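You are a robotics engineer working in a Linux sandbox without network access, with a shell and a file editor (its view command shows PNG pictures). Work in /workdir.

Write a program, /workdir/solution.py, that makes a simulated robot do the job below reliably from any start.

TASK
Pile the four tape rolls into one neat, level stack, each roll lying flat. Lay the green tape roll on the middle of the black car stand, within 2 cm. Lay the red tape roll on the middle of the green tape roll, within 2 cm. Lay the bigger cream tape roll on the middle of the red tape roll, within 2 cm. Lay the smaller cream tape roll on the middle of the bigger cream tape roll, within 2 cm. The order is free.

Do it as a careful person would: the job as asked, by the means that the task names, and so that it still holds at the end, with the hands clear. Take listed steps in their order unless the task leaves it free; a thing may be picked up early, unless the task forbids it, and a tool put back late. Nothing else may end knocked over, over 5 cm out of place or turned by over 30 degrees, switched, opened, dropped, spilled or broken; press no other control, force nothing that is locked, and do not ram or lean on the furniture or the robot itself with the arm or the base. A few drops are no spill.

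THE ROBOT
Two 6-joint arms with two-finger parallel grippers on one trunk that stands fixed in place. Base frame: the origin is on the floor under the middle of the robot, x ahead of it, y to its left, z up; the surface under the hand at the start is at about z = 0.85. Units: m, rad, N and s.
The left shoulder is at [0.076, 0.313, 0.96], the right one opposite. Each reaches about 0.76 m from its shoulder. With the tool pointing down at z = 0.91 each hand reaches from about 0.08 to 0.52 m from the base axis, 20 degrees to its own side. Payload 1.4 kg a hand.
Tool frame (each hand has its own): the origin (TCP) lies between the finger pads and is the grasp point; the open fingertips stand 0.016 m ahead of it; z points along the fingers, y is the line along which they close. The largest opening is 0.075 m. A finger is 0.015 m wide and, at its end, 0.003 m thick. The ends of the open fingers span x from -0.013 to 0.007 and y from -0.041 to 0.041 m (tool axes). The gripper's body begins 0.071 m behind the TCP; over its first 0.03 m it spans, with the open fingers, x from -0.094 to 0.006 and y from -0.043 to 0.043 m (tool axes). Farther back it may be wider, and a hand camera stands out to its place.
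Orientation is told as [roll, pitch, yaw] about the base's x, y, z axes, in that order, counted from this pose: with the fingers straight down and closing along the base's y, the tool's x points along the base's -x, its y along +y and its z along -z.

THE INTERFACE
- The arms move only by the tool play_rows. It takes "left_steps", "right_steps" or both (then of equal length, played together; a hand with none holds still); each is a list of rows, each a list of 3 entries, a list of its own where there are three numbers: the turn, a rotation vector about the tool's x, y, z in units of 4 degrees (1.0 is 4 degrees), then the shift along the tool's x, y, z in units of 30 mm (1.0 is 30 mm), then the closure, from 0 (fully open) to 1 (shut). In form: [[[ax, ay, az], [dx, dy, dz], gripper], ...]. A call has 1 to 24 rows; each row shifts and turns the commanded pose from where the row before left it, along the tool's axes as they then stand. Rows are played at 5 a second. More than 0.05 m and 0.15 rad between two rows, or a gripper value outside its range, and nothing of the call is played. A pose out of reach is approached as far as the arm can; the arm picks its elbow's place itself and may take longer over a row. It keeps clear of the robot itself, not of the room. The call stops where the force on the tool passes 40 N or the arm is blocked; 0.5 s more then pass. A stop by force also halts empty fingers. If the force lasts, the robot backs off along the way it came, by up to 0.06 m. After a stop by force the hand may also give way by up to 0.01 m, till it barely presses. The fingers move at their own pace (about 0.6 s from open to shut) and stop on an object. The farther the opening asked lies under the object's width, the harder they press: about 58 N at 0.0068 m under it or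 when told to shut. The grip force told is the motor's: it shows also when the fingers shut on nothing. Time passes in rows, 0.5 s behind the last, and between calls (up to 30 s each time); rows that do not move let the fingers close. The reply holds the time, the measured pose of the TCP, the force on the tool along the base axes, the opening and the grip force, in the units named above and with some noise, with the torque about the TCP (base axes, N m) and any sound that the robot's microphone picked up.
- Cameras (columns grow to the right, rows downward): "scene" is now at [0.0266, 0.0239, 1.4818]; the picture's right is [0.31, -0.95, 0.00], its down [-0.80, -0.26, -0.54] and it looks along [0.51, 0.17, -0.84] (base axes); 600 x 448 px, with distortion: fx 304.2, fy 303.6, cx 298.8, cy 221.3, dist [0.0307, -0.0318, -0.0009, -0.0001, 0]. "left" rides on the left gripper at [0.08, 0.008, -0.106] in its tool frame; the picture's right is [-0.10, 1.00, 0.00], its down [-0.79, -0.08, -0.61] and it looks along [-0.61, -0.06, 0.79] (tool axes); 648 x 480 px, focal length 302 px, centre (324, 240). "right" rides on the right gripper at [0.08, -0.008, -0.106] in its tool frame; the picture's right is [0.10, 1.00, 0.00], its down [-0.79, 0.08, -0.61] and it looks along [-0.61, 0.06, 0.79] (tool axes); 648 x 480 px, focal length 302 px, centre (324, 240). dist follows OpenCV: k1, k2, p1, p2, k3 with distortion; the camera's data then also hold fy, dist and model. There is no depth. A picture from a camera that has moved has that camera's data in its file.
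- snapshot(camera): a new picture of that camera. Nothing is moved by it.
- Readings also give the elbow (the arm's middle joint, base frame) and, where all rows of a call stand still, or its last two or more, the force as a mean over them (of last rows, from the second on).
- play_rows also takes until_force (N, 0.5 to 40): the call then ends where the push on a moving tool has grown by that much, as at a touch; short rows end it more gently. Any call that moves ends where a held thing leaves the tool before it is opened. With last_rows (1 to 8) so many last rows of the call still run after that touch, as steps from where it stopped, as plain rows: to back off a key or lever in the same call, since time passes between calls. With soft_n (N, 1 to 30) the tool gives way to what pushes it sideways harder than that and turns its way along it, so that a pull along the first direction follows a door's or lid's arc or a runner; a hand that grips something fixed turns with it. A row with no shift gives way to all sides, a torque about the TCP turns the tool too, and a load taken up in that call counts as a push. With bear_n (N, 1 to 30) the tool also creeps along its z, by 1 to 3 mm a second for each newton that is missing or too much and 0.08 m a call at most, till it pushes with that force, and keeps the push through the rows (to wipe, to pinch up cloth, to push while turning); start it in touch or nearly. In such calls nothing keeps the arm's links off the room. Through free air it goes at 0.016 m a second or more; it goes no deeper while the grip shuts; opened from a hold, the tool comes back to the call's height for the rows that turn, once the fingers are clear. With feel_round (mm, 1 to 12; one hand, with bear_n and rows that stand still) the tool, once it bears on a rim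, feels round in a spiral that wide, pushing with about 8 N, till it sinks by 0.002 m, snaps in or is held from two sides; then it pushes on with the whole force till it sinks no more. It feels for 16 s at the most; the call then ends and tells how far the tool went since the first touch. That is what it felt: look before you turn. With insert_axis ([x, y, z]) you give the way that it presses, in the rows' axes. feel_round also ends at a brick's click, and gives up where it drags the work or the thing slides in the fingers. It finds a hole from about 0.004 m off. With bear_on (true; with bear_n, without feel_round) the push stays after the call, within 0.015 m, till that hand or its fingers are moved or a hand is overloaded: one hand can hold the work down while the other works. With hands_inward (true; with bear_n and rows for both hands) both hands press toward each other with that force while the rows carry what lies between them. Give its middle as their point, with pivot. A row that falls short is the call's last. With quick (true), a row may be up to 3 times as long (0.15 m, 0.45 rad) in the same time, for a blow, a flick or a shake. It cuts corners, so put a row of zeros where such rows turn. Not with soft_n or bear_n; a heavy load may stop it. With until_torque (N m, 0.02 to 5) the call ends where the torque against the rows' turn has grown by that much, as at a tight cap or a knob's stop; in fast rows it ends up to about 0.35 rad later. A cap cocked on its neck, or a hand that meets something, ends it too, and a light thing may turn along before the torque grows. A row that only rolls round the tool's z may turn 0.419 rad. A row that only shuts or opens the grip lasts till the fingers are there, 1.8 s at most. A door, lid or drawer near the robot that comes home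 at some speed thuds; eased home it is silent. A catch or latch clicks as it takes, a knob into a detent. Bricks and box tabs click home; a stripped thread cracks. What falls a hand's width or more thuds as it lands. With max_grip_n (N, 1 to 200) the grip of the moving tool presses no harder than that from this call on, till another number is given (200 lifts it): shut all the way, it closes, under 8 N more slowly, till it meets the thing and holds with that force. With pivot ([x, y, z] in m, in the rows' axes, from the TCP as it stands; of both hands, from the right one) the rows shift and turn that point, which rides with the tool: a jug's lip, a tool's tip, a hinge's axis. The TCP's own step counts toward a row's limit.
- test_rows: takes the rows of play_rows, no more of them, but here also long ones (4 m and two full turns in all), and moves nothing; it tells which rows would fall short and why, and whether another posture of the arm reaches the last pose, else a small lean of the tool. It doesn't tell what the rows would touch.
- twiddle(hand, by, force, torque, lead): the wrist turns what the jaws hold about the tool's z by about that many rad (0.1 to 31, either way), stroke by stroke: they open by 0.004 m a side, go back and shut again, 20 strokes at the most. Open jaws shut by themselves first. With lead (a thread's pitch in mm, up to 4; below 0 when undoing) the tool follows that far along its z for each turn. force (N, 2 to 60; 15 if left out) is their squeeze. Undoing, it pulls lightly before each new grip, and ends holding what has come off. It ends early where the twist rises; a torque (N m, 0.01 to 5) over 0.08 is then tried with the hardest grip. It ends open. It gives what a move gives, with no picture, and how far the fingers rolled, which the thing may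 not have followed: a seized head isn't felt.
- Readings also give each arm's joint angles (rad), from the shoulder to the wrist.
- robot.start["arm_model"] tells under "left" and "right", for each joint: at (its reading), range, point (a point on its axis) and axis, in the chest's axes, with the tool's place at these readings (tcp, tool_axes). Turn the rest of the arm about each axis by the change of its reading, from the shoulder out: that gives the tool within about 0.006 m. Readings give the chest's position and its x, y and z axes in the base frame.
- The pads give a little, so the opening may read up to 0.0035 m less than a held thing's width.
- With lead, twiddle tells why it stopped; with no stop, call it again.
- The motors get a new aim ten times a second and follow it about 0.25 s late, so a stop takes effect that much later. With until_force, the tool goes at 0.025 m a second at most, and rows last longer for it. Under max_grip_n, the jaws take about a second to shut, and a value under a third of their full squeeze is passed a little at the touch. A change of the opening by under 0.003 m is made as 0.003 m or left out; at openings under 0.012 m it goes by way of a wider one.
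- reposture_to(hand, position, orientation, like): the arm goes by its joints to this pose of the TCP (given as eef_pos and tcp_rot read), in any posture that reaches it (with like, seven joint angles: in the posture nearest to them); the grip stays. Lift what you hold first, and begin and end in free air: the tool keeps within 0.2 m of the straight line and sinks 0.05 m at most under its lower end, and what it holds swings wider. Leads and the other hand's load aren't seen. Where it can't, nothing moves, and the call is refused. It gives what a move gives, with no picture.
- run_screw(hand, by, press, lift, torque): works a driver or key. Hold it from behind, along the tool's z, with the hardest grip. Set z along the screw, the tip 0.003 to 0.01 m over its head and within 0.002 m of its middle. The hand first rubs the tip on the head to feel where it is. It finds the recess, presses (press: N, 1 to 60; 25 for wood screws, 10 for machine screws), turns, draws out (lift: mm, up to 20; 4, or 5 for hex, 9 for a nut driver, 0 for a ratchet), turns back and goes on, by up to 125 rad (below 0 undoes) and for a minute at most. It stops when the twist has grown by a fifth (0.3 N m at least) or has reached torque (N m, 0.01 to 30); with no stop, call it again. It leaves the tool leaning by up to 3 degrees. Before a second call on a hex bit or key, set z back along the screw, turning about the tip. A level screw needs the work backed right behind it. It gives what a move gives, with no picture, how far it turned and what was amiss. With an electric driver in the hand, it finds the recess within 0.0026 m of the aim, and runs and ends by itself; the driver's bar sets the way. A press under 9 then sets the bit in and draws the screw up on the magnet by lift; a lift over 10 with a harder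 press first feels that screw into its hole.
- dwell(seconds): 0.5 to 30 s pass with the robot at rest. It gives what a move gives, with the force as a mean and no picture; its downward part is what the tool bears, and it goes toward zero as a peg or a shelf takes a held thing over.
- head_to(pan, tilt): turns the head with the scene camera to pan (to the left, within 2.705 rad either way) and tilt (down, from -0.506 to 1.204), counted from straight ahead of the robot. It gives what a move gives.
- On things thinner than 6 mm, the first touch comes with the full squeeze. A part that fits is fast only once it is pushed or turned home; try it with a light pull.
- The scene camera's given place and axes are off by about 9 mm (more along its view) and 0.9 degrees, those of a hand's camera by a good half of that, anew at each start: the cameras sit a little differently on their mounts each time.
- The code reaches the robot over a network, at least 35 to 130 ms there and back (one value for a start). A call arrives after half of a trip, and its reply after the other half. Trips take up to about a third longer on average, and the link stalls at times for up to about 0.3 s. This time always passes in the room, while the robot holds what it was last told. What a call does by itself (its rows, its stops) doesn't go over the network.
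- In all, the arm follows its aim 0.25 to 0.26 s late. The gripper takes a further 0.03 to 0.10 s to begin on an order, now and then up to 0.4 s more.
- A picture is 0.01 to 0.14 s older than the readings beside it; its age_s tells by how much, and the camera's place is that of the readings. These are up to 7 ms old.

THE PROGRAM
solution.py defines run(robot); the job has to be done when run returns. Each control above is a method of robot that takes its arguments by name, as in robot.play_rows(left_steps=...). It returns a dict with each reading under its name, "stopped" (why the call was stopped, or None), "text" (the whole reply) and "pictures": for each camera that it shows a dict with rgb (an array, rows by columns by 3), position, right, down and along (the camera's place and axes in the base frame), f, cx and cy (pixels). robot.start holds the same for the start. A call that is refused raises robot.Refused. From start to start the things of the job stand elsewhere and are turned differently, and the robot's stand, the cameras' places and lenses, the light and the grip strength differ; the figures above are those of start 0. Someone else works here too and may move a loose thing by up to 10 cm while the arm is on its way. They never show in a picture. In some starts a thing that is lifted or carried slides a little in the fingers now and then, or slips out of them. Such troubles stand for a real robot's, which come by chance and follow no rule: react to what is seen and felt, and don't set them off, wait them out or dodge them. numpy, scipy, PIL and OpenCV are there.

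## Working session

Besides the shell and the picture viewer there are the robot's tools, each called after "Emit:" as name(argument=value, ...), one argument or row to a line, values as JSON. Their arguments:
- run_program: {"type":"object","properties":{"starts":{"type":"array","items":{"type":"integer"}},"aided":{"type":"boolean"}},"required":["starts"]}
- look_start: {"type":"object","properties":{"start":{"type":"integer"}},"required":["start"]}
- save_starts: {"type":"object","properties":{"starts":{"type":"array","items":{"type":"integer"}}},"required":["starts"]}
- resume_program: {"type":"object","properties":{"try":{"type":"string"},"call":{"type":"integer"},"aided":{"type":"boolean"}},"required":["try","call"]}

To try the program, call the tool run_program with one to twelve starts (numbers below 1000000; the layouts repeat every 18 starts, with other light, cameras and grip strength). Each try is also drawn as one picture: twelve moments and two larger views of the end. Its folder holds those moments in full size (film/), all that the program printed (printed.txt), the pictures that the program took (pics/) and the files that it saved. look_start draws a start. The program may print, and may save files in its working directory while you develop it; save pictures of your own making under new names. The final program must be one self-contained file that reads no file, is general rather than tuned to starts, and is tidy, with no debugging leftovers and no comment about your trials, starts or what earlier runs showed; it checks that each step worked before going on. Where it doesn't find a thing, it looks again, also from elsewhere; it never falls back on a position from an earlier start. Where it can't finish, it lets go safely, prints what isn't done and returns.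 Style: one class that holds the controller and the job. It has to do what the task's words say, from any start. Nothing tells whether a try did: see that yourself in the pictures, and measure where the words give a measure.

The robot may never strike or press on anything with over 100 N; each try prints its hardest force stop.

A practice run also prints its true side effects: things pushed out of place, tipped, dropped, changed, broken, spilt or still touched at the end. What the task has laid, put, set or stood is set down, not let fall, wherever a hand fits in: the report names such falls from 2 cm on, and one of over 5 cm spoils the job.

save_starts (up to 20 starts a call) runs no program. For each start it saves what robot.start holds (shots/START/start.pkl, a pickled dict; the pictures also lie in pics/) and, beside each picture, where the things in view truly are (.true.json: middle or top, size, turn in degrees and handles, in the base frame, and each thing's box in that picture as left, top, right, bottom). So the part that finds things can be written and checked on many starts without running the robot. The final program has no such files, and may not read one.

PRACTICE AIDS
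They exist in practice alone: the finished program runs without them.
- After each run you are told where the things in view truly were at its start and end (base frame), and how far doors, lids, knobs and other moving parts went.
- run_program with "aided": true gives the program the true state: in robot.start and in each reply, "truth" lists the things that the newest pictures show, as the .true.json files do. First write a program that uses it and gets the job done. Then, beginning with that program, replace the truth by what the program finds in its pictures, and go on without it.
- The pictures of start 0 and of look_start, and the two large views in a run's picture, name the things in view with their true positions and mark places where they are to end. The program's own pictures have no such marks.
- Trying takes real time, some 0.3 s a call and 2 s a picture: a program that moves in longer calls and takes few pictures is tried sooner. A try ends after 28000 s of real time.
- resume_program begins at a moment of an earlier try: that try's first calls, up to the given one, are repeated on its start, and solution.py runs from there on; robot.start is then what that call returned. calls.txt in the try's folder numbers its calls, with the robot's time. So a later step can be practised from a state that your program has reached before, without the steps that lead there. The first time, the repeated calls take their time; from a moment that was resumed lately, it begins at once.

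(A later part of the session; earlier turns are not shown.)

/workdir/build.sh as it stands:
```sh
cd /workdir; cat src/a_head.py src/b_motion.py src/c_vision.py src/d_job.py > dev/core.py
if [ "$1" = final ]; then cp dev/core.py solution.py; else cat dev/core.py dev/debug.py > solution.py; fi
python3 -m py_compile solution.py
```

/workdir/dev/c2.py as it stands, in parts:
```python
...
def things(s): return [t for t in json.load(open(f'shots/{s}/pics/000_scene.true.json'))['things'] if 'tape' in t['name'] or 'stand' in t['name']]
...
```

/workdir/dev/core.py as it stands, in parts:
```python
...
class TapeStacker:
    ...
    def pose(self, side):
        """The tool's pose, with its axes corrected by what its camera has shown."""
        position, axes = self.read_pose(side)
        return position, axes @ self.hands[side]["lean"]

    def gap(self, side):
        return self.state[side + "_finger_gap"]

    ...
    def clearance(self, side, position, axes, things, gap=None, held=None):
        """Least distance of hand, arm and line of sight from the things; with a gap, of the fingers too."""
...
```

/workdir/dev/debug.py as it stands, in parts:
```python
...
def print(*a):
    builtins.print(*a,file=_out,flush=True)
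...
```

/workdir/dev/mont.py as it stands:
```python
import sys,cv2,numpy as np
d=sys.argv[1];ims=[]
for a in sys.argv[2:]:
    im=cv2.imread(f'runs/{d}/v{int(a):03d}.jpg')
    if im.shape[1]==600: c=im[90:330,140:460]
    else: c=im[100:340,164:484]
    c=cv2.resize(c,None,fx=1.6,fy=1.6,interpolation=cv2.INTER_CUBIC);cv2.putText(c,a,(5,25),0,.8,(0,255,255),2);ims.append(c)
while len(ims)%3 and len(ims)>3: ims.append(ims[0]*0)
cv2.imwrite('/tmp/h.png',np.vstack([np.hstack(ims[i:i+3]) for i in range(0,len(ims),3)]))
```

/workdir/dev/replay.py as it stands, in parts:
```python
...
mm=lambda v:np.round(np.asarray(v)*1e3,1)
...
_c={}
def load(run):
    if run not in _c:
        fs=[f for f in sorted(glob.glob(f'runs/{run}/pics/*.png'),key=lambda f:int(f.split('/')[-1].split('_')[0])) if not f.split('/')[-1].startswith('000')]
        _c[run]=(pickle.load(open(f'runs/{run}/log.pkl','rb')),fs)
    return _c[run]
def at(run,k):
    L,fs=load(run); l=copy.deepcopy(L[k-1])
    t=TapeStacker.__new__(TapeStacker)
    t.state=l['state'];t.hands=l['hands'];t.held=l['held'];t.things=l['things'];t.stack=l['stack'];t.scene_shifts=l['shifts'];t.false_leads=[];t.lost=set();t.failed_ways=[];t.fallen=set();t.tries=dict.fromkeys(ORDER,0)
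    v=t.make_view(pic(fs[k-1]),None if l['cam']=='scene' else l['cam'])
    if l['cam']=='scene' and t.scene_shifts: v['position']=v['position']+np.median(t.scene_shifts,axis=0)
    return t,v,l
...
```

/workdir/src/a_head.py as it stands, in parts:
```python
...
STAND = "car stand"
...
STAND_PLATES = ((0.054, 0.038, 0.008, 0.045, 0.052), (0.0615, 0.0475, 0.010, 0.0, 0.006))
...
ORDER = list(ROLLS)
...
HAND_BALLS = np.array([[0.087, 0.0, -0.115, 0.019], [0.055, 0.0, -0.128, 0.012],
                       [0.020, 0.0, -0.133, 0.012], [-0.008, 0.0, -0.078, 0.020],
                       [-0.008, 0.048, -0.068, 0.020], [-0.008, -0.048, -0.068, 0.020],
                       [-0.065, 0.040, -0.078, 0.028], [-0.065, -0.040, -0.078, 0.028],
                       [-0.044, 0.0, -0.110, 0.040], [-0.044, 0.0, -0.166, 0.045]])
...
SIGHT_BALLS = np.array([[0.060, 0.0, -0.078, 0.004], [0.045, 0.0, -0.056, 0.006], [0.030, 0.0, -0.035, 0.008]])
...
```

```bash
cd /workdir && sed -n '/^ #53 /,$p' runs/023_start41/out.txt | cut -c1-190; python3 dev/mont.py 023_start41 53 54 55 56 57 58; cat > /tmp/q.py <<'E'
exec(open('dev/replay.py').read())
run='023_start41';L,fs=load(run); _c[run]=(L,fs[len(fs)-len(L):])
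for k in range(54,60):
    t,v,l=at(run,k); side=l['cam']; p,a=t.pose(side); S=t.things[STAND]
    balls=np.vstack([HAND_BALLS,SIGHT_BALLS]); c=p+balls[:,:3]@a.T
    beyond=np.abs((c[:,:2]-S['at'][:2])@S['pose'][:2,:2])-STAND_PLATES[1][:2]
    print(k,p,mm(np.hypot(np.linalg.norm(np.maximum(beyond,0),axis=1),np.maximum(c[:,2]-S['at'][2],0))-balls[:,3]),'all',mm(t.clearance(side,p,a,[x for n,x in t.things.items() if n!=ORDER[3]],t.gap(side))))
E
python3 /tmp/q.py
```

```text
 #53 call 192 t=694 scene [('i', 0.378, -0.099, 0.911), ('c', 0.378, -0.099, 0.876), ('i', 0.378, -0.099, 0.93), ('m', 0.377, -0.102, 0.954), ('l', 0.452, -0.049, 0.856)]
    scene 3 car s [ 0.381 -0.101  0.902] 0.80/0.98 | green [ 0.382 -0.102  0.911] 0.00/0.00 | red r [ 0.382 -0.101  0.93 ] 0.00/0.00 | big c [ 0.381 -0.103  0.954] 0.00/0.00 | small [ 0.453 
  plan small cream roll right tilt 12 swing 40
  gap 0.054 -> 0.0531 0.1
 #54 call 196 t=717 right tcp [ 0.4478 -0.0761  0.9407] F [5.8, 3.1, 1.4] gap 0.0531
    small cream roll: [ 0.4519 -0.0416  0.8595] d [-1.5  8.5  3. ] sl 0 sup 0.98 shown 1.00 sc 0.96 lean [-1.7  4.8  0.4] mount [ 3.4  0.9 -2. ]
  plan small cream roll right tilt 12 swing 40
    nudge 3 err [-1.8  0.6  1.4] spare 59 F [-2.6, -2.3, -2.6]
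 #55 call 201 t=725 right tcp [ 0.4512 -0.0432  0.8932] F [-2.6, -2.3, -2.6] gap 0.0531
    small cream roll: [ 0.4502 -0.039   0.861 ] d [-1.8  2.6  1.5] sl 0 sup 0.93 shown 1.00 sc 0.80 lean [-2.   5.5  0.5] 
    nudge 3 err [-0.3  0.2  0.2] spare 69 F [-4.6, -3.7, -0.9]
 #56 call 205 t=730 right tcp [ 0.4507 -0.0408  0.8744] F [-4.6, -3.7, -0.9] gap 0.0531
    small cream roll: [ 0.4501 -0.0387  0.8608] d [-0.1  0.3 -0.2] sl 0 sup 0.89 shown 1.00 sc 0.80 lean [-1.9  5.7  0.5] 
  gap 0.0 -> 0.0261 19.7
 #57 call 208 t=734 right tcp [ 0.4494 -0.0419  0.9095] F [1.7, 1.3, -1.0] gap 0.0261
    held [ 0.4493 -0.0403  0.896 ] in tool [ 1.1  0.3 13.6] n [-0.249  0.021 -0.968] tilt 3.3 sup 0.77
  place (None, np.float64(0.5515343306724046))
 #58 call 211 t=741 right tcp [ 0.3794 -0.1033  1.0292] F [2.7, 2.2, 1.9] gap 0.0261
    held [ 0.3808 -0.1019  1.016 ] in tool [ 1.3  0.2 13.2] n [-0.26   0.006 -0.966] tilt 1.7 sup 0.86
    big cream roll: [ 0.3729 -0.1     0.9592] d [-7.2  3.1  5.3] sl 0 sup 0.98 shown 1.00 sc 1.01 lean [ 0.5  4.9 -0.3] mount [ 3.4  0.9 -2. ]
    nudge 1 err [-0.5  0.5 -0.4] spare 89 F [0.2, -1.1, -1.3]
 #59 call 213 t=744 right tcp [ 0.3717 -0.1018  1.0145] F [0.2, -1.1, -1.3] gap 0.0261
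    held [ 0.3732 -0.1006  1.0017] in tool [ 1.5  0.2 12.9] n [-0.263  0.003 -0.965] tilt 0.3 sup 0.88
    big cream roll: [ 0.3715 -0.0985  0.9601] d [-1.4  1.5  0.9] sl 0 sup 0.99 shown 0.78 sc 1.01 lean [ 0.8  5.3 -0.3] 
    nudge 1 err [ 0.  -0.  -0.7] spare 101 F [4.5, 1.4, 2.4]
 #60 call 215 t=745 right tcp [ 0.371  -0.1007  0.9996] F [4.5, 1.4, 2.4] gap 0.0261
    held [ 0.3724 -0.0995  0.9868] in tool [ 1.6  0.3 12.9] n [-0.257  0.001 -0.966] tilt 0.2 sup 0.93
    big cream roll: [ 0.3715 -0.0978  0.9598] d [ 0.   0.6 -0.2] sl 0 sup 0.96 shown 0.62 sc 1.01 lean [ 0.8  5.4 -0.3] 
    nudge 1 err [-0.5 -0.9 -0.5] spare 101 F [-4.0, -4.0, -1.9]
 #61 call 217 t=746 right tcp [ 0.3705 -0.101   0.9996] F [-4.0, -4.0, -1.9] gap 0.0261
    held [ 0.3719 -0.0998  0.9868] in tool [ 1.6  0.3 12.8] n [-0.259  0.002 -0.966] tilt 0.3 sup 0.90
    big cream roll: [ 0.3714 -0.0982  0.9592] d [-0.1 -0.3 -0.6] sl 0 sup 0.96 shown 0.62 sc 1.01 lean [ 0.6  5.5 -0.3] 
    nudge 1 err [-0.4  0.8  0.8] spare 100 F [2.6, 0.2, 1.1]
 #62 call 219 t=748 right tcp [ 0.3709 -0.0998  1.0003] F [2.6, 0.2, 1.1] gap 0.0261
    held [ 0.3722 -0.0986  0.9875] in tool [ 1.5  0.3 12.8] n [-0.261  0.004 -0.965] tilt 0.3 sup 0.92
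    big cream roll: [ 0.3716 -0.0982  0.9596] d [ 0.2 -0.1  0.4] sl 0 sup 0.96 shown 0.64 sc 1.01 lean [ 0.7  5.5 -0.3] 
    nudge 1 err [ 0.5 -0.1  1.8] spare 106 F [3.3, 1.2, 3.5]
  gap 0.054 -> 0.0541 0.0
 #63 call 223 t=752 right tcp [ 0.3703 -0.1014  1.0314] F [-3.1, -3.3, -2.7] gap 0.0541
    small cream roll: [ 0.373  -0.0995  0.9788] d [ 0.8 -1.2 -2.1] sl 1 sup 0.90 shown 1.00 sc 0.99 lean [ 0.7  5.5 -0.3] mount [ 3.3  0.9 -1.9]
    big cream roll: [ 0.3717 -0.0994  0.9586] d [ 0.1 -1.2 -1. ] sl 0 sup 0.96 shown 0.52 sc 1.01 lean [ 0.7  5.5 -0.3] 
The small cream roll lies on the big cream roll, 1 mm off its middle.
 #64 call 226 t=757 scene [('i', 0.375, -0.104, 0.911), ('c', 0.375, -0.105, 0.876), ('i', 0.375, -0.104, 0.93), ('m', 0.373, -0.107, 0.954), ('l', 0.374, -0.107, 0.974)]
    scene 4 car s [ 0.377 -0.106  0.902] 0.77/0.95 | green [ 0.378 -0.107  0.911] 0.00/0.00 | red r [ 0.378 -0.106  0.93 ] 0.00/0.00 | big c [ 0.376 -0.109  0.954] 0.00/0.00 | small [ 0.378 
The four rolls are stacked on the car stand.
54 [ 0.4466 -0.0755  0.941 ] [115.5 141.4 153.4  97.7  87.4 102.5 103.7 114.4 116.5 166.   99.4  79.   59.7] all 13.4
55 [ 0.4497 -0.0426  0.8934] [ 66.9  93.3 105.6  50.2  40.3  63.1  72.7  82.6  72.5 119.3  51.4  31.2  12.6] all 4.6
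56 [ 0.4494 -0.0404  0.8747] [ 47.7  74.2  86.6  31.5  21.9  50.2  59.5  70.3  55.  100.8  32.3  12.3  -2.1] all -2.1
57 [ 0.448  -0.0415  0.91  ] [ 84.9 110.9 122.7  66.6  57.4  74.7  87.2  94.9  88.7 135.8  68.9  48.3  28.9] all 3.7
58 [ 0.3785 -0.1022  1.0295] [203.  227.2 239.9 185.2 176.7 174.3 191.8 190.2 204.9 254.2 185.3 165.2 146.4] all 44.5
59 [ 0.3707 -0.1009  1.0144] [187.9 211.3 223.7 169.9 160.3 160.2 176.7 176.7 190.1 239.2 169.4 148.9 130.5] all 24.5
```

View /tmp/h.png

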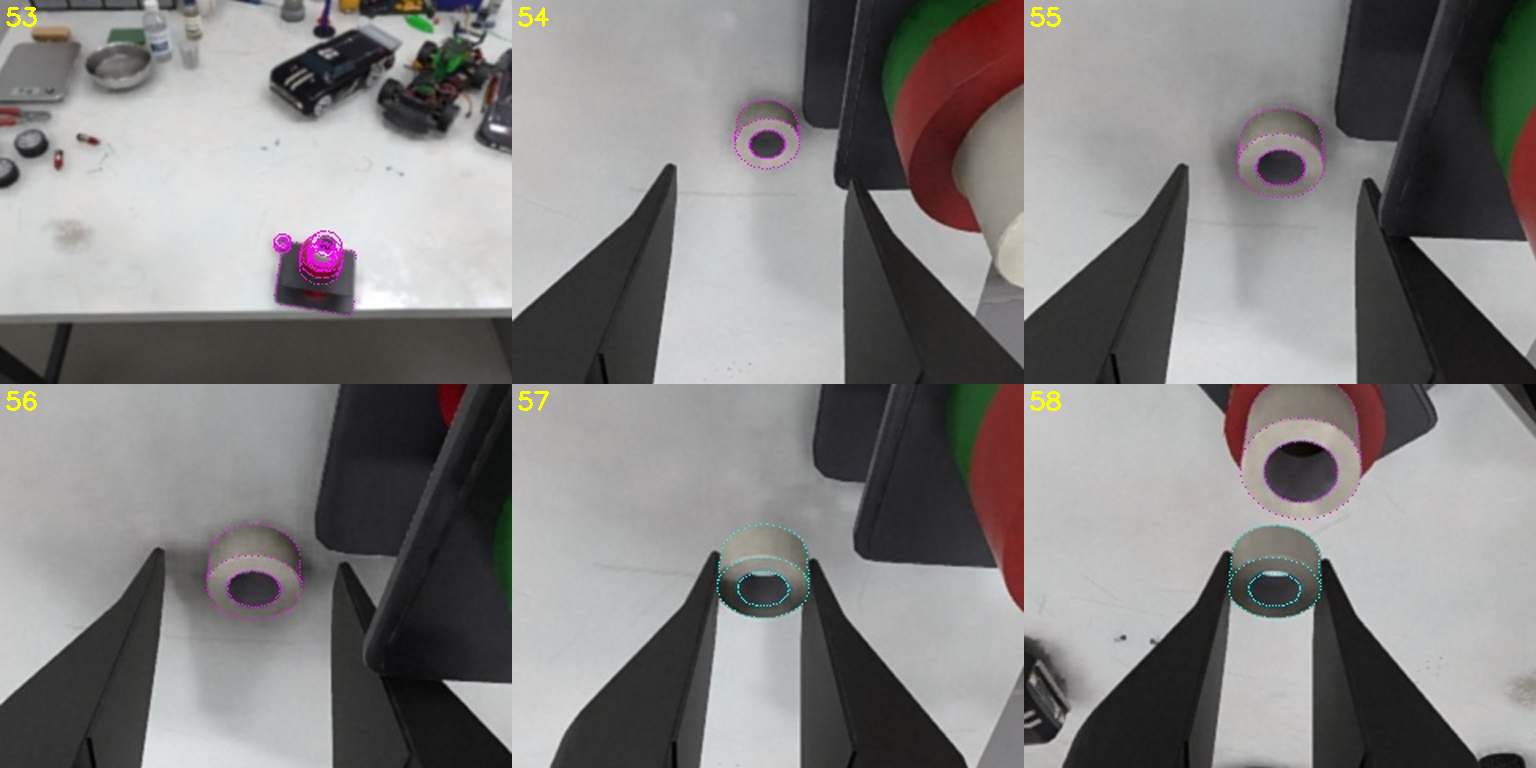

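```bash
cd /workdir && cp -r src src_v6 && sh build.sh final && python3 dev/smoke.py 3 | tail -2 && awk 'length>112{print FNR": "length": "$0}' solution.py; grep -n "open(\|pickle\|truth\|imwrite\|start [0-9]\|trial\|runs" solution.py; grep -n "^class\|^def\|^import\|^from" solution.py; wc -l solution.py; md5sum solution.py
```

```text
Not done: laying the green roll, laying the red roll, laying the big cream roll, laying the small cream roll.
calls 119
6:import cv2
7:import numpy as np
8:from scipy.spatial.transform import Rotation
75:def turn(vector):
79:def turn_vector(matrix):
83:def squared_up(matrix):
88:def camera_axes(picture):
92:def turn_between(a, b):
99:def unit(vector):
103:def ramp(value, low, high):
107:def grid(*axes):
111:def around(reach, step):
117:def tool_axes(heading, tilt):
124:def heading_of(axes):
128:def slant(thing):
133:def on_rim(thing):
137:def top_of(thing):
144:def apart(a, b):
149:class TapeStacker:
1355:def run(robot):
1356 solution.py
98e80834d1539e36aa85fe0e855cb135  solution.py
```

Emit:
run_program(
  starts=[108,109,110,111,112,113,114,122,123,125],
)

```text
start 108: the program ran to its end; ended at 248 s after 171 calls; force stops 0; side effects: none; picture: runs/024_start108/film.png
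truly, at the start (base frame, m): insulating tape middle [0.419, 0.176, 0.859], turned 130.0 degrees; car stand middle [0.474, -0.004, 0.876], turned 24.0 degrees; insulating tape middle [0.534, 0.21, 0.859], turned -52.0 degrees; masking tape roll middle [0.599, 0.036, 0.864], turned 51.0 degrees; lining tape roll middle [0.621, -0.097, 0.856], turned 148.0 degrees; front left wheel middle [0.737, -0.302, 0.88], turned to -0.0 degrees (shut 0.0, open 360.0); suspension arm middle [0.764, -0.278, 0.874], turned to -0.0 degrees (shut 0.0, open 7.0); servo lead middle [0.771, -0.363, 0.861], turned to -0.0 degrees (shut 0.0, open 50.0); suspension arm middle [0.805, -0.229, 0.874], turned to -0.0 degrees (shut 0.0, open 7.0); spare wheel middle [0.615, 0.585, 0.863], turned -50.0 degrees; front right wheel middle [0.823, -0.198, 0.88], turned to 0.0 degrees (shut 0.0, open 360.0); used cable tie middle [0.631, 0.414, 0.852], turned -70.0 degrees; spare wheel middle [0.6, 0.675, 0.863], turned -90.0 degrees
truly, at the end (base frame, m): insulating tape middle [0.475, -0.006, 0.911], turned 113.0 degrees; car stand middle [0.474, -0.004, 0.876], turned 24.0 degrees; insulating tape middle [0.473, -0.003, 0.93], turned -66.0 degrees; masking tape roll middle [0.471, -0.003, 0.954], turned 53.0 degrees; lining tape roll middle [0.471, -0.001, 0.974], turned 163.0 degrees; spare wheel middle [0.615, 0.585, 0.863], turned -50.0 degrees; spare shock absorber middle [0.654, 0.488, 0.856], turned -78.0 degrees; spare wheel middle [0.6, 0.675, 0.863], turned -90.0 degrees; M3 by 10 screw middle [0.613, -0.185, 0.852], turned 40.0 degrees
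truly, parts that move: front left wheel turns from 0 (shut) to 360 (open) degrees: -0 at the start, -0 to -0 on the way, -0 at the end; suspension arm turns from 0 (shut) to 7 (open) degrees: -0 at the start, -0 to -0 on the way, -0 at the end; servo lead turns from 0 (shut) to 50 (open) degrees: -0 at the start, -0 to -0 on the way, -0 at the end; suspension arm turns from 0 (shut) to 7 (open) degrees: -0 at the start, -0 to -0 on the way, -0 at the end; front right wheel turns from 0 (shut) to 360 (open) degrees: 0 at the start, 0 to 0 on the way, 0 at the end; pickup wheel turns from 0 (shut) to 360 (open) degrees: -0 at the start, -0 to -0 on the way, -0 at the end; pickup wheel turns from 0 (shut) to 360 (open) degrees: -0 at the start, -0 to -0 on the way, -0 at the end; steering knuckle turns from 0 (shut) to 16 (open) degrees: 0 at the start, 0 to 0 on the way, 0 at the end
The green roll lies on the car stand, 3 mm off its middle.
Looking again: the red roll is not where it was.
The red roll lies on the green roll, 3 mm off its middle.
The big cream roll lies on the red roll, 2 mm off its middle.
The small cream roll lies on the big cream roll, 1 mm off its middle.
The four rolls are stacked on the car stand.

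start 109: the program ran to its end; ended at 240 s after 158 calls; force stops 0; side effects: none; picture: runs/024_start109/film.png
truly, at the start (base frame, m): insulating tape middle [0.378, 0.114, 0.859], turned -102.0 degrees; car stand middle [0.4, -0.109, 0.876], turned -130.0 degrees; insulating tape middle [0.529, 0.133, 0.859], turned 45.0 degrees; masking tape roll middle [0.599, 0.04, 0.864], turned -129.0 degrees; lining tape roll middle [0.58, -0.059, 0.856], turned 85.0 degrees; front left wheel middle [0.687, -0.352, 0.88], turned to -0.0 degrees (shut 0.0, open 360.0); suspension arm middle [0.714, -0.328, 0.874], turned to -0.0 degrees (shut 0.0, open 7.0); spare wheel middle [0.565, 0.535, 0.863], turned -50.0 degrees; spare wheel middle [0.55, 0.625, 0.863], turned -90.0 degrees; steering knuckle middle [0.768, -0.253, 0.881], turned to 0.0 degrees (shut 0.0, open 16.0); front right wheel middle [0.773, -0.248, 0.88], turned to 0.0 degrees (shut 0.0, open 360.0); used cable tie middle [0.581, 0.364, 0.852], turned -70.0 degrees; spare shock absorber middle [0.604, 0.438, 0.856], turned -78.0 degrees; M3 by 12 screw middle [0.655, -0.001, 0.852], turned -15.0 degrees; pickup wheel middle [0.743, -0.094, 0.878], turned to -0.0 degrees (shut 0.0, open 360.0); rally car chassis middle [0.803, -0.36, 0.911], turned -39.0 degrees
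truly, at the end (base frame, m): insulating tape middle [0.404, -0.031, 0.911], turned -115.0 degrees; car stand middle [0.401, -0.03, 0.876], turned -131.0 degrees; insulating tape middle [0.402, -0.03, 0.93], turned 19.0 degrees; masking tape roll middle [0.399, -0.027, 0.954], turned -148.0 degrees; lining tape roll middle [0.399, -0.027, 0.974], turned 98.0 degrees; spare wheel middle [0.565, 0.535, 0.863], turned -50.0 degrees; spare shock absorber middle [0.604, 0.438, 0.856], turned -78.0 degrees; spare wheel middle [0.55, 0.625, 0.863], turned -90.0 degrees; spare wheel middle [0.645, 0.5, 0.863], turned 30.0 degrees; spare shock absorber middle [0.663, 0.391, 0.856], turned -23.0 degrees; spare wheel middle [0.638, 0.605, 0.863], turned -10.0 degrees; front left wheel middle [0.687, -0.352, 0.88], turned to -0.0 degrees (shut 0.0, open 360.0); steering knuckle middle [0.692, -0.347, 0.881], turned to 0.0 degrees (shut 0.0, open 16.0)
truly, parts that move: front left wheel turns from 0 (shut) to 360 (open) degrees: -0 at the start, -0 to -0 on the way, -0 at the end; suspension arm turns from 0 (shut) to 7 (open) degrees: -0 at the start, -0 to -0 on the way, -0 at the end; steering knuckle turns from 0 (shut) to 16 (open) degrees: 0 at the start, 0 to 0 on the way, 0 at the end; front right wheel turns from 0 (shut) to 360 (open) degrees: 0 at the start, 0 to 0 on the way, 0 at the end; pickup wheel turns from 0 (shut) to 360 (open) degrees: -0 at the start, -0 to -0 on the way, -0 at the end; pickup wheel turns from 0 (shut) to 360 (open) degrees: -0 at the start, -0 to -0 on the way, -0 at the end; pickup wheel turns from 0 (shut) to 360 (open) degrees: -0 at the start, -0 to -0 on the way, -0 at the end; steering knuckle turns from 0 (shut) to 16 (open) degrees: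 0 at the start, 0 to 0 on the way, 0 at the end
Looking again: the car stand is not where it was.
The green roll lies on the car stand, 1 mm off its middle.
The red roll lies on the green roll, 4 mm off its middle.
The big cream roll lies on the red roll, 3 mm off its middle.
The small cream roll lies on the big cream roll, 1 mm off its middle.
The four rolls are stacked on the car stand.

start 110: the program ran to its end; ended at 252 s after 170 calls; force stops 0; side effects: none; picture: runs/024_start110/film.png
truly, at the start (base frame, m): insulating tape middle [0.417, 0.166, 0.859], turned 71.0 degrees; car stand middle [0.455, 0.006, 0.876], turned 166.0 degrees; insulating tape middle [0.515, 0.193, 0.859], turned -80.0 degrees; masking tape roll middle [0.623, -0.03, 0.864], turned -3.0 degrees; lining tape roll middle [0.599, -0.116, 0.856], turned 48.0 degrees; M3 by 10 screw middle [0.613, -0.235, 0.852], turned 40.0 degrees; M3 by 8 screw middle [0.626, -0.218, 0.852], turned -70.0 degrees; front left wheel middle [0.737, -0.352, 0.88], turned to -0.0 degrees (shut 0.0, open 360.0); suspension arm middle [0.764, -0.328, 0.874], turned to -0.0 degrees (shut 0.0, open 7.0); suspension arm middle [0.805, -0.279, 0.874], turned to -0.0 degrees (shut 0.0, open 7.0); spare wheel middle [0.615, 0.535, 0.863], turned -50.0 degrees; spare wheel middle [0.6, 0.625, 0.863], turned -90.0 degrees; front right wheel middle [0.823, -0.248, 0.88], turned to 0.0 degrees (shut 0.0, open 360.0); M3 by 12 screw middle [0.705, -0.001, 0.852], turned -15.0 degrees; used cable tie middle [0.631, 0.364, 0.852], turned -70.0 degrees; spare shock absorber middle [0.654, 0.438, 0.856], turned -78.0 degrees
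truly, at the end (base frame, m): insulating tape middle [0.454, 0.011, 0.911], turned 55.0 degrees; car stand middle [0.455, 0.006, 0.876], turned 166.0 degrees; insulating tape middle [0.455, 0.01, 0.93], turned -97.0 degrees; masking tape roll middle [0.454, 0.011, 0.954], turned -1.0 degrees; lining tape roll middle [0.455, 0.013, 0.974], turned 68.0 degrees; spare wheel middle [0.615, 0.535, 0.863], turned -50.0 degrees; spare shock absorber middle [0.654, 0.438, 0.856], turned -78.0 degrees; spare wheel middle [0.6, 0.625, 0.863], turned -90.0 degrees
truly, parts that move: front left wheel turns from 0 (shut) to 360 (open) degrees: -0 at the start, -0 to -0 on the way, -0 at the end; suspension arm turns from 0 (shut) to 7 (open) degrees: -0 at the start, -0 to -0 on the way, -0 at the end; suspension arm turns from 0 (shut) to 7 (open) degrees: -0 at the start, -0 to -0 on the way, -0 at the end; front right wheel turns from 0 (shut) to 360 (open) degrees: 0 at the start, 0 to 0 on the way, 0 at the end; pickup wheel turns from 0 (shut) to 360 (open) degrees: -0 at the start, -0 to -0 on the way, -0 at the end; pickup wheel turns from 0 (shut) to 360 (open) degrees: -0 at the start, -0 to -0 on the way, -0 at the end; pickup wheel turns from 0 (shut) to 360 (open) degrees: -0 at the start, -0 to -0 on the way, -0 at the end; steering knuckle turns from 0 (shut) to 16 (open) degrees: 0 at the start, 0 to 0 on the way, 0 at the end
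The green roll lies on the car stand, 5 mm off its middle.
Looking again: the red roll is not where it was.
The red roll lies on the green roll, 1 mm off its middle.
The big cream roll lies on the red roll, 0 mm off its middle.
The small cream roll lies on the big cream roll, 3 mm off its middle.
The four rolls are stacked on the car stand.

start 111: the program ran to its end; ended at 276 s after 188 calls; force stops 0; side effects: none; picture: runs/024_start111/film.png
truly, at the start (base frame, m): insulating tape middle [0.452, 0.253, 0.859], turned 152.0 degrees; car stand middle [0.37, 0.056, 0.876], turned 130.0 degrees; insulating tape middle [0.543, 0.217, 0.859], turned 86.0 degrees; masking tape roll middle [0.568, 0.026, 0.864], turned 176.0 degrees; lining tape roll middle [0.625, -0.006, 0.856], turned -92.0 degrees; front left wheel middle [0.687, -0.302, 0.88], turned to -0.0 degrees (shut 0.0, open 360.0); suspension arm middle [0.714, -0.278, 0.874], turned to -0.0 degrees (shut 0.0, open 7.0); servo lead middle [0.721, -0.363, 0.861], turned to -0.0 degrees (shut 0.0, open 50.0); steering knuckle middle [0.768, -0.203, 0.881], turned to 0.0 degrees (shut 0.0, open 16.0); front right wheel middle [0.773, -0.198, 0.88], turned to 0.0 degrees (shut 0.0, open 360.0); rally car chassis middle [0.803, -0.31, 0.911], turned -39.0 degrees; spare wheel middle [0.565, 0.585, 0.863], turned -50.0 degrees; spare wheel middle [0.55, 0.675, 0.863], turned -90.0 degrees; rally car shell middle [0.752, -0.493, 0.89], turned -27.0 degrees; battery pack middle [0.823, -0.285, 0.871], turned 141.0 degrees; used cable tie middle [0.581, 0.414, 0.852], turned -70.0 degrees
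truly, at the end (base frame, m): insulating tape middle [0.371, 0.06, 0.911], turned 117.0 degrees; car stand middle [0.37, 0.056, 0.876], turned 130.0 degrees; insulating tape middle [0.372, 0.06, 0.93], turned 64.0 degrees; masking tape roll middle [0.373, 0.061, 0.954], turned -167.0 degrees; lining tape roll middle [0.373, 0.062, 0.974], turned -70.0 degrees; spare wheel middle [0.565, 0.585, 0.863], turned -50.0 degrees; spare shock absorber middle [0.604, 0.488, 0.856], turned -78.0 degrees; spare wheel middle [0.55, 0.675, 0.863], turned -90.0 degrees; M3 by 10 screw middle [0.563, -0.185, 0.852], turned 40.0 degrees; spare wheel middle [0.645, 0.55, 0.863], turned 30.0 degrees; spare shock absorber middle [0.663, 0.441, 0.856], turned -23.0 degrees; M3 by 8 screw middle [0.576, -0.168, 0.852], turned -70.0 degrees
truly, parts that move: front left wheel turns from 0 (shut) to 360 (open) degrees: -0 at the start, -0 to -0 on the way, -0 at the end; suspension arm turns from 0 (shut) to 7 (open) degrees: -0 at the start, -0 to -0 on the way, -0 at the end; servo lead turns from 0 (shut) to 50 (open) degrees: -0 at the start, -0 to -0 on the way, -0 at the end; steering knuckle turns from 0 (shut) to 16 (open) degrees: 0 at the start, 0 to 0 on the way, 0 at the end; front right wheel turns from 0 (shut) to 360 (open) degrees: 0 at the start, 0 to 0 on the way, 0 at the end; pickup wheel turns from 0 (shut) to 360 (open) degrees: -0 at the start, -0 to -0 on the way, -0 at the end; bench scale tare button slides from 0 (shut) to 2 (open) mm: -0 at the start, -0 to -0 on the way, -0 at the end; steering knuckle turns from 0 (shut) to 16 (open) degrees: 0 at the start, 0 to 0 on the way, 0 at the end
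Looking again: the green roll slipped out of the fingers.
Looking again: the green roll is not where it was.
The green roll lies on the car stand, 3 mm off its middle.
The red roll lies on the green roll, 0 mm off its middle.
The big cream roll lies on the red roll, 1 mm off its middle.
The small cream roll lies on the big cream roll, 1 mm off its middle.
The four rolls are stacked on the car stand.

start 112: the program ran to its end; ended at 241 s after 159 calls; force stops 0; side effects: none; picture: runs/024_start112/film.png
truly, at the start (base frame, m): insulating tape middle [0.462, 0.159, 0.859], turned 50.0 degrees; car stand middle [0.462, -0.018, 0.876], turned 117.0 degrees; insulating tape middle [0.573, 0.205, 0.859], turned 77.0 degrees; masking tape roll middle [0.707, 0.125, 0.864], turned -22.0 degrees; lining tape roll middle [0.689, -0.095, 0.856], turned -161.0 degrees; M3 by 10 screw middle [0.613, -0.235, 0.852], turned 40.0 degrees; front left wheel middle [0.737, -0.352, 0.88], turned to -0.0 degrees (shut 0.0, open 360.0); suspension arm middle [0.764, -0.328, 0.874], turned to -0.0 degrees (shut 0.0, open 7.0); suspension arm middle [0.805, -0.279, 0.874], turned to -0.0 degrees (shut 0.0, open 7.0); spare wheel middle [0.615, 0.535, 0.863], turned -50.0 degrees; spare wheel middle [0.6, 0.625, 0.863], turned -90.0 degrees; front right wheel middle [0.823, -0.248, 0.88], turned to 0.0 degrees (shut 0.0, open 360.0); M3 by 12 screw middle [0.705, -0.001, 0.852], turned -15.0 degrees; M3 by 8 screw middle [0.686, 0.028, 0.852], turned 70.0 degrees; pickup wheel middle [0.793, -0.094, 0.878], turned to -0.0 degrees (shut 0.0, open 360.0)
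truly, at the end (base frame, m): insulating tape middle [0.462, -0.02, 0.911], turned 32.0 degrees; car stand middle [0.462, -0.018, 0.876], turned 117.0 degrees; insulating tape middle [0.463, -0.02, 0.93], turned 45.0 degrees; masking tape roll middle [0.467, -0.022, 0.954], turned -42.0 degrees; lining tape roll middle [0.467, -0.021, 0.974], turned -147.0 degrees; spare wheel middle [0.615, 0.535, 0.863], turned -50.0 degrees; spare shock absorber middle [0.654, 0.438, 0.856], turned -78.0 degrees; spare wheel middle [0.6, 0.625, 0.863], turned -90.0 degrees
truly, parts that move: front left wheel turns from 0 (shut) to 360 (open) degrees: -0 at the start, -0 to -0 on the way, -0 at the end; suspension arm turns from 0 (shut) to 7 (open) degrees: -0 at the start, -0 to -0 on the way, -0 at the end; suspension arm turns from 0 (shut) to 7 (open) degrees: -0 at the start, -0 to -0 on the way, -0 at the end; front right wheel turns from 0 (shut) to 360 (open) degrees: 0 at the start, 0 to 0 on the way, 0 at the end; pickup wheel turns from 0 (shut) to 360 (open) degrees: -0 at the start, -0 to -0 on the way, -0 at the end; pickup wheel turns from 0 (shut) to 360 (open) degrees: -0 at the start, -0 to -0 on the way, -0 at the end; pickup wheel turns from 0 (shut) to 360 (open) degrees: -0 at the start, -0 to -0 on the way, -0 at the end; suspension arm turns from 0 (shut) to 7 (open) degrees: -0 at the start, -0 to -0 on the way, -0 at the end
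The green roll lies on the car stand, 5 mm off its middle.
The red roll lies on the green roll, 1 mm off its middle.
The big cream roll lies on the red roll, 1 mm off its middle.
The small cream roll lies on the big cream roll, 1 mm off its middle.
The four rolls are stacked on the car stand.

start 113: the program ran to its end; ended at 277 s after 168 calls; force stops 0; side effects: none; picture: runs/024_start113/film.png
truly, at the start (base frame, m): insulating tape middle [0.381, 0.04, 0.859], turned 130.0 degrees; car stand middle [0.378, -0.099, 0.876], turned 79.0 degrees; insulating tape middle [0.598, 0.076, 0.859], turned 172.0 degrees; masking tape roll middle [0.636, -0.102, 0.864], turned 112.0 degrees; lining tape roll middle [0.643, -0.173, 0.856], turned 72.0 degrees; used cable tie middle [0.631, 0.313, 0.852], turned -70.0 degrees; spare wheel middle [0.615, 0.485, 0.863], turned -50.0 degrees; spare shock absorber middle [0.655, 0.387, 0.856], turned -78.0 degrees; used cable tie middle [0.661, 0.302, 0.852], turned -20.0 degrees; used cable tie middle [0.691, 0.292, 0.852], turned 30.0 degrees; spare wheel middle [0.6, 0.575, 0.863], turned -90.0 degrees; spare shock absorber middle [0.713, 0.341, 0.856], turned -23.0 degrees; spare wheel middle [0.695, 0.45, 0.863], turned 30.0 degrees
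truly, at the end (base frame, m): insulating tape middle [0.373, -0.1, 0.911], turned 128.0 degrees; car stand middle [0.378, -0.099, 0.876], turned 79.0 degrees; insulating tape middle [0.376, -0.103, 0.93], turned 144.0 degrees; masking tape roll middle [0.374, -0.103, 0.954], turned 107.0 degrees; lining tape roll middle [0.374, -0.102, 0.974], turned 107.0 degrees; spare wheel middle [0.615, 0.485, 0.863], turned -50.0 degrees; spare wheel middle [0.6, 0.575, 0.863], turned -90.0 degrees; spare shock absorber middle [0.655, 0.387, 0.856], turned -78.0 degrees
truly, parts that move: pickup wheel turns from 0 (shut) to 360 (open) degrees: -0 at the start, -0 to -0 on the way, -0 at the end; pickup wheel turns from 0 (shut) to 360 (open) degrees: -0 at the start, -0 to -0 on the way, -0 at the end; pickup wheel turns from 0 (shut) to 360 (open) degrees: -0 at the start, -0 to -0 on the way, -0 at the end; front right wheel turns from 0 (shut) to 360 (open) degrees: 0 at the start, 0 to 0 on the way, 0 at the end; steering knuckle turns from 0 (shut) to 16 (open) degrees: 0 at the start, 0 to 0 on the way, 0 at the end; suspension arm turns from 0 (shut) to 7 (open) degrees: -0 at the start, -0 to -0 on the way, -0 at the end; front left wheel turns from 0 (shut) to 360 (open) degrees: -0 at the start, -0 to -0 on the way, -0 at the end; pickup wheel turns from 0 (shut) to 360 (open) degrees: -0 at the start, -0 to -0 on the way, -0 at the end
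The green roll lies on the car stand, 4 mm off its middle.
The red roll lies on the green roll, 4 mm off its middle.
Looking again: the big cream roll is not where it was.
The big cream roll lies on the red roll, 1 mm off its middle.
Looking again: the small cream roll slipped out of the fingers.
The small cream roll lies on the big cream roll, 1 mm off its middle.
The four rolls are stacked on the car stand.

start 114: the program ran to its end; ended at 276 s after 196 calls; force stops 0; side effects: none; picture: runs/024_start114/film.png
truly, at the start (base frame, m): insulating tape middle [0.384, 0.059, 0.859], turned -174.0 degrees; car stand middle [0.338, -0.126, 0.876], turned 144.0 degrees; insulating tape middle [0.527, 0.082, 0.859], turned 162.0 degrees; masking tape roll middle [0.622, 0.022, 0.864], turned 116.0 degrees; lining tape roll middle [0.686, -0.151, 0.856], turned 156.0 degrees; M3 by 10 screw middle [0.563, -0.285, 0.852], turned 40.0 degrees; M3 by 8 screw middle [0.576, -0.268, 0.852], turned -70.0 degrees; used cable tie middle [0.581, 0.314, 0.852], turned -70.0 degrees; spare shock absorber middle [0.604, 0.388, 0.856], turned -78.0 degrees; spare wheel middle [0.565, 0.485, 0.863], turned -50.0 degrees; spare shock absorber middle [0.663, 0.341, 0.856], turned -23.0 degrees; front left wheel middle [0.687, -0.402, 0.88], turned to -0.0 degrees (shut 0.0, open 360.0); spare wheel middle [0.55, 0.575, 0.863], turned -90.0 degrees; spare wheel middle [0.638, 0.555, 0.863], turned -10.0 degrees; M3 by 12 screw middle [0.655, -0.051, 0.852], turned -15.0 degrees; M3 by 8 screw middle [0.636, -0.022, 0.852], turned 70.0 degrees
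truly, at the end (base frame, m): insulating tape middle [0.334, -0.129, 0.911], turned 170.0 degrees; car stand middle [0.338, -0.126, 0.876], turned 144.0 degrees; insulating tape middle [0.335, -0.129, 0.93], turned 130.0 degrees; masking tape roll middle [0.336, -0.13, 0.954], turned 85.0 degrees; lining tape roll middle [0.332, -0.132, 0.974], turned 176.0 degrees; spare wheel middle [0.565, 0.485, 0.863], turned -50.0 degrees; spare wheel middle [0.55, 0.575, 0.863], turned -90.0 degrees; spare shock absorber middle [0.604, 0.388, 0.856], turned -78.0 degrees; spare wheel middle [0.645, 0.45, 0.863], turned 30.0 degrees; spare wheel middle [0.638, 0.555, 0.863], turned -10.0 degrees; spare shock absorber middle [0.663, 0.341, 0.856], turned -23.0 degrees; front left wheel middle [0.687, -0.402, 0.88], turned to -0.0 degrees (shut 0.0, open 360.0)
truly, parts that move: front left wheel turns from 0 (shut) to 360 (open) degrees: -0 at the start, -0 to -0 on the way, -0 at the end; servo lead turns from 0 (shut) to 50 (open) degrees: 0 at the start, 0 to 0 on the way, 0 at the end; steering knuckle turns from 0 (shut) to 16 (open) degrees: 0 at the start, 0 to 0 on the way, 0 at the end; front right wheel turns from 0 (shut) to 360 (open) degrees: 0 at the start, 0 to 0 on the way, 0 at the end; pickup wheel turns from 0 (shut) to 360 (open) degrees: -0 at the start, -0 to -0 on the way, -0 at the end; pickup wheel turns from 0 (shut) to 360 (open) degrees: -0 at the start, -0 to -0 on the way, -0 at the end; pickup wheel turns from 0 (shut) to 360 (open) degrees: -0 at the start, -0 to -0 on the way, -0 at the end; pickup wheel turns from 0 (shut) to 360 (open) degrees: -0 at the start, -0 to -0 on the way, -0 at the end
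The green roll lies on the car stand, 2 mm off its middle.
Looking again: the green roll is not where it was.
The red roll lies on the green roll, 0 mm off its middle.
The big cream roll lies on the red roll, 1 mm off its middle.
The small cream roll lies on the big cream roll, 4 mm off its middle.
The four rolls are stacked on the car stand.

start 122: the program ran to its end; ended at 418 s after 252 calls; force stops 0; side effects: none; picture: runs/024_start122/film.png
truly, at the start (base frame, m): insulating tape middle [0.476, 0.16, 0.859], turned 9.0 degrees; car stand middle [0.479, -0.048, 0.876], turned 93.0 degrees; insulating tape middle [0.59, 0.207, 0.859], turned -16.0 degrees; masking tape roll middle [0.669, 0.219, 0.864], turned 148.0 degrees; lining tape roll middle [0.709, -0.086, 0.856], turned -17.0 degrees; front left wheel middle [0.737, -0.302, 0.88], turned to -0.0 degrees (shut 0.0, open 360.0); steering knuckle middle [0.742, -0.297, 0.881], turned to 0.0 degrees (shut 0.0, open 16.0); suspension arm middle [0.764, -0.278, 0.874], turned to -0.0 degrees (shut 0.0, open 7.0); servo lead middle [0.771, -0.363, 0.861], turned to -0.0 degrees (shut 0.0, open 50.0); servo lead middle [0.785, -0.355, 0.888], turned to 0.0 degrees (shut 0.0, open 50.0); suspension arm middle [0.805, -0.229, 0.874], turned to -0.0 degrees (shut 0.0, open 7.0); steering knuckle middle [0.818, -0.203, 0.881], turned to 0.0 degrees (shut 0.0, open 16.0); front right wheel middle [0.823, -0.198, 0.88], turned to 0.0 degrees (shut 0.0, open 360.0)
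truly, at the end (base frame, m): insulating tape middle [0.479, -0.049, 0.911], turned -14.0 degrees; car stand middle [0.479, -0.048, 0.876], turned 94.0 degrees; insulating tape middle [0.482, -0.052, 0.93], turned -70.0 degrees; masking tape roll middle [0.48, -0.051, 0.954], turned 118.0 degrees; lining tape roll middle [0.48, -0.051, 0.974], turned -8.0 degrees; spare wheel middle [0.615, 0.585, 0.863], turned -50.0 degrees; spare shock absorber middle [0.654, 0.488, 0.856], turned -78.0 degrees; spare wheel middle [0.6, 0.675, 0.863], turned -90.0 degrees
truly, parts that move: front left wheel turns from 0 (shut) to 360 (open) degrees: -0 at the start, -0 to -0 on the way, -0 at the end; steering knuckle turns from 0 (shut) to 16 (open) degrees: 0 at the start, 0 to 0 on the way, 0 at the end; suspension arm turns from 0 (shut) to 7 (open) degrees: -0 at the start, -0 to -0 on the way, -0 at the end; servo lead turns from 0 (shut) to 50 (open) degrees: -0 at the start, -0 to -0 on the way, -0 at the end; servo lead turns from 0 (shut) to 50 (open) degrees: 0 at the start, 0 to 0 on the way, 0 at the end; suspension arm turns from 0 (shut) to 7 (open) degrees: -0 at the start, -0 to -0 on the way, -0 at the end; steering knuckle turns from 0 (shut) to 16 (open) degrees: 0 at the start, 0 to 0 on the way, 0 at the end; front right wheel turns from 0 (shut) to 360 (open) degrees: 0 at the start, 0 to 0 on the way, 0 at the end
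The green roll lies on the car stand, 1 mm off its middle.
Looking again: the red roll slipped out of the fingers.
The red roll lies on the green roll, 3 mm off its middle.
The big cream roll lies on the red roll, 2 mm off its middle.
Looking again: the big cream roll is not where it was.
Looking again: the big cream roll is not where it was.
The small cream roll lies on the big cream roll, 1 mm off its middle.
The four rolls are stacked on the car stand.

start 123: the program ran to its end; ended at 241 s after 159 calls; force stops 0; side effects: none; picture: runs/024_start123/film.png
truly, at the start (base frame, m): insulating tape middle [0.363, 0.072, 0.859], turned -155.0 degrees; car stand middle [0.412, -0.06, 0.876], turned -61.0 degrees; insulating tape middle [0.546, 0.194, 0.859], turned 142.0 degrees; masking tape roll middle [0.658, 0.044, 0.864], turned 62.0 degrees; lining tape roll middle [0.693, -0.134, 0.856], turned -12.0 degrees; M3 by 10 screw middle [0.563, -0.285, 0.852], turned 40.0 degrees; M3 by 8 screw middle [0.576, -0.268, 0.852], turned -70.0 degrees; front left wheel middle [0.687, -0.402, 0.88], turned to -0.0 degrees (shut 0.0, open 360.0); steering knuckle middle [0.692, -0.397, 0.881], turned to 0.0 degrees (shut 0.0, open 16.0); suspension arm middle [0.714, -0.378, 0.874], turned to -0.0 degrees (shut 0.0, open 7.0); M3 by 12 screw middle [0.655, -0.051, 0.852], turned -15.0 degrees; suspension arm middle [0.755, -0.329, 0.874], turned to -0.0 degrees (shut 0.0, open 7.0); servo lead middle [0.721, -0.463, 0.861], turned to -0.0 degrees (shut 0.0, open 50.0); M3 by 8 screw middle [0.636, -0.022, 0.852], turned 70.0 degrees; steering knuckle middle [0.768, -0.303, 0.881], turned to 0.0 degrees (shut 0.0, open 16.0); front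 right wheel middle [0.773, -0.298, 0.88], turned to 0.0 degrees (shut 0.0, open 360.0)
truly, at the end (base frame, m): insulating tape middle [0.413, -0.059, 0.911], turned -172.0 degrees; car stand middle [0.412, -0.06, 0.876], turned -61.0 degrees; insulating tape middle [0.414, -0.061, 0.93], turned 109.0 degrees; masking tape roll middle [0.413, -0.06, 0.954], turned 40.0 degrees; lining tape roll middle [0.415, -0.06, 0.974], turned 6.0 degrees; spare wheel middle [0.565, 0.485, 0.863], turned -50.0 degrees; spare wheel middle [0.55, 0.575, 0.863], turned -90.0 degrees; spare shock absorber middle [0.604, 0.388, 0.856], turned -78.0 degrees; spare wheel middle [0.645, 0.45, 0.863], turned 30.0 degrees; spare wheel middle [0.638, 0.555, 0.863], turned -10.0 degrees; spare shock absorber middle [0.663, 0.341, 0.856], turned -23.0 degrees; front left wheel middle [0.687, -0.402, 0.88], turned to -0.0 degrees (shut 0.0, open 360.0); steering knuckle middle [0.692, -0.397, 0.881], turned to 0.0 degrees (shut 0.0, open 16.0)
truly, parts that move: front left wheel turns from 0 (shut) to 360 (open) degrees: -0 at the start, -0 to -0 on the way, -0 at the end; steering knuckle turns from 0 (shut) to 16 (open) degrees: 0 at the start, 0 to 0 on the way, 0 at the end; suspension arm turns from 0 (shut) to 7 (open) degrees: -0 at the start, -0 to -0 on the way, -0 at the end; suspension arm turns from 0 (shut) to 7 (open) degrees: -0 at the start, -0 to -0 on the way, -0 at the end; servo lead turns from 0 (shut) to 50 (open) degrees: -0 at the start, -0 to -0 on the way, -0 at the end; steering knuckle turns from 0 (shut) to 16 (open) degrees: 0 at the start, 0 to 0 on the way, 0 at the end; front right wheel turns from 0 (shut) to 360 (open) degrees: 0 at the start, 0 to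 0 on the way, 0 at the end; steering knuckle turns from 0 (shut) to 16 (open) degrees: 0 at the start, 0 to 0 on the way, 0 at the end
The green roll lies on the car stand, 1 mm off its middle.
The red roll lies on the green roll, 1 mm off its middle.
The big cream roll lies on the red roll, 0 mm off its middle.
The small cream roll lies on the big cream roll, 1 mm off its middle.
The four rolls are stacked on the car stand.

start 125: the program ran to its end; ended at 417 s after 271 calls; force stops 0; side effects: none; picture: runs/024_start125/film.png
truly, at the start (base frame, m): insulating tape middle [0.417, 0.208, 0.859], turned -127.0 degrees; car stand middle [0.434, 0.021, 0.876], turned 162.0 degrees; insulating tape middle [0.573, 0.176, 0.859], turned -96.0 degrees; masking tape roll middle [0.686, 0.15, 0.864], turned -158.0 degrees; lining tape roll middle [0.678, -0.047, 0.856], turned -128.0 degrees; front left wheel middle [0.787, -0.302, 0.88], turned to -0.0 degrees (shut 0.0, open 360.0); steering knuckle middle [0.792, -0.297, 0.881], turned to 0.0 degrees (shut 0.0, open 16.0); suspension arm middle [0.814, -0.278, 0.874], turned to -0.0 degrees (shut 0.0, open 7.0)
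truly, at the end (base frame, m): insulating tape middle [0.438, 0.023, 0.911], turned -145.0 degrees; car stand middle [0.434, 0.021, 0.876], turned 162.0 degrees; insulating tape middle [0.438, 0.023, 0.93], turned -103.0 degrees; masking tape roll middle [0.438, 0.025, 0.954], turned 177.0 degrees; lining tape roll middle [0.442, 0.026, 0.974], turned -109.0 degrees
truly, parts that move: front left wheel turns from 0 (shut) to 360 (open) degrees: -0 at the start, -0 to -0 on the way, -0 at the end; steering knuckle turns from 0 (shut) to 16 (open) degrees: 0 at the start, 0 to 0 on the way, 0 at the end; suspension arm turns from 0 (shut) to 7 (open) degrees: -0 at the start, -0 to -0 on the way, -0 at the end; pickup wheel turns from 0 (shut) to 360 (open) degrees: -0 at the start, -0 to -0 on the way, -0 at the end; pickup wheel turns from 0 (shut) to 360 (open) degrees: -0 at the start, -0 to -0 on the way, -0 at the end; pickup wheel turns from 0 (shut) to 360 (open) degrees: -0 at the start, -0 to -0 on the way, -0 at the end; front right wheel turns from 0 (shut) to 360 (open) degrees: 0 at the start, 0 to 0 on the way, 0 at the end; pickup wheel turns from 0 (shut) to 360 (open) degrees: -0 at the start, -0 to -0 on the way, -0 at the end
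Looking again: the green roll slipped out of the fingers.
Looking again: the car stand is not where it was.
The green roll lies on the car stand, 3 mm off its middle.
Looking again: the red roll slipped out of the fingers.
The red roll lies on the green roll, 1 mm off its middle.
The big cream roll lies on the red roll, 1 mm off its middle.
The small cream roll lies on the big cream roll, 5 mm off its middle.
The four rolls are stacked on the car stand.
```

```bash
cd /workdir && cp solution.py final_v6.py && for s in 108 110 111 113 114 122 125; do echo $s $(ls runs/024_start$s/pics/*.png | sed 's/.*\///; s/.png//; s/^0*//; s/_left/L/; s/_right/R/; s/_scene/S|/' | tr '\n' ' '); done
```

```text
108 L R S| 7S| 11L 13L 16L 22L 24L 28L 31L 35L 40L 45L 50L 54S| 58L 64L 68S| 72L 78L 83L 86L 90L 92L 97L 102L 108L 110S| 114L 120L 124L 127L 130L 133L 137L 140L 143L 148L 153L 157S| 160R 166R 170R 174R 177R 182R 186R 190R 193R 198R 201S|
110 L R S| 7S| 11L 13L 16L 19L 24L 28L 30L 34L 39L 43L 47L 53L 56S| 60L 66L 70S| 74L 78L 83L 87L 92L 95L 99L 103L 106L 108L 113L 119S| 123R 128R 133R 137R 140R 143R 147R 149R 153R 159R 162S| 165R 171R 175R 179R 182R 187R 190R 193R 197R 201S|
111 L R S| 7S| 11L 13L 19L 24L 26L 30L 35S| 39L 43L 47S| 51L 57L 60L 64L 68L 72L 77L 81L 87L 91S| 95L 99L 104L 109L 112L 116L 120L 125L 130L 134S| 138R 143R 148R 152R 156R 161R 164R 168R 172R 174R 180R 183S| 186R 191R 193R 196R 200R 204R 207R 212R 216R 219S|
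113 L R S| 6S| 12R 16R 19R 24R 27R 30R 33R 38R 44R 48S| 52L 59L 61L 65L 69L 71L 76L 79L 84L 87S| 91R 97R 102S| 106R 111R 115R 118R 122R 125R 130R 135R 139S| 142R 147R 151R 154R 159R 162R 167S| 171R 176R 178R 180R 184R 187R 189R 192R 196R 199S|
114 L R S| 8S| 12R 15R 21R 23R 27R 31R 35R 39R 42R 48R 51S| 55L 60L 64L 66L 70L 74L 79L 83L 87L 92L 97S| 101R 106R 110R 112R 115R 118R 121R 124R 126R 129R 134R 138S| 142L 146L 150L 154L 157L 160L 164L 167L 172L 176L 178L 182L 188L 191S| 194R 200R 203R 205R 209R 212R 214R 219R 224R 227S|
122 L R S| 7S| 11L 15L 20L 23L 27L 30L 34L 37L 43L 46S| 50L 55L 59L 63L 67L 71L 77S| 81L 84L 89L 91L 95L 97L 102L 104L 109L 114S| 118L 124L 128L 132L 136L 139L 143L 147L 150L 156L 159S| 162R 166R 169R 173R 176R 187S| 190R 195R 199R 201R 204R 208R 211R 215R 219S| 221R 225R 227R 229R 234R 237S| 259S| 262R 266R 269R 273R 276R 280R 283R 288R 291S|
125 L R S| 7S| 11L 13L 17L 20L 28S| 32L 38L 42L 46L 48L 52L 57L 62L 64L 69L 74S| 78L 83L 87L 90L 93L 97L 101L 106L 110S| 114L 118L 123L 125L 129L 134S| 137L 143L 147L 152L 156L 158L 162L 164L 167L 172L 176L 180L 185L 190L 195S| 198L 203L 207L 211L 216L 220L 223L 227L 231L 235L 241L 244S| 247R 252R 257R 261R 265R 269R 273R 277R 280R 284R 289R 293R 297R 301R 306R 310S|
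```

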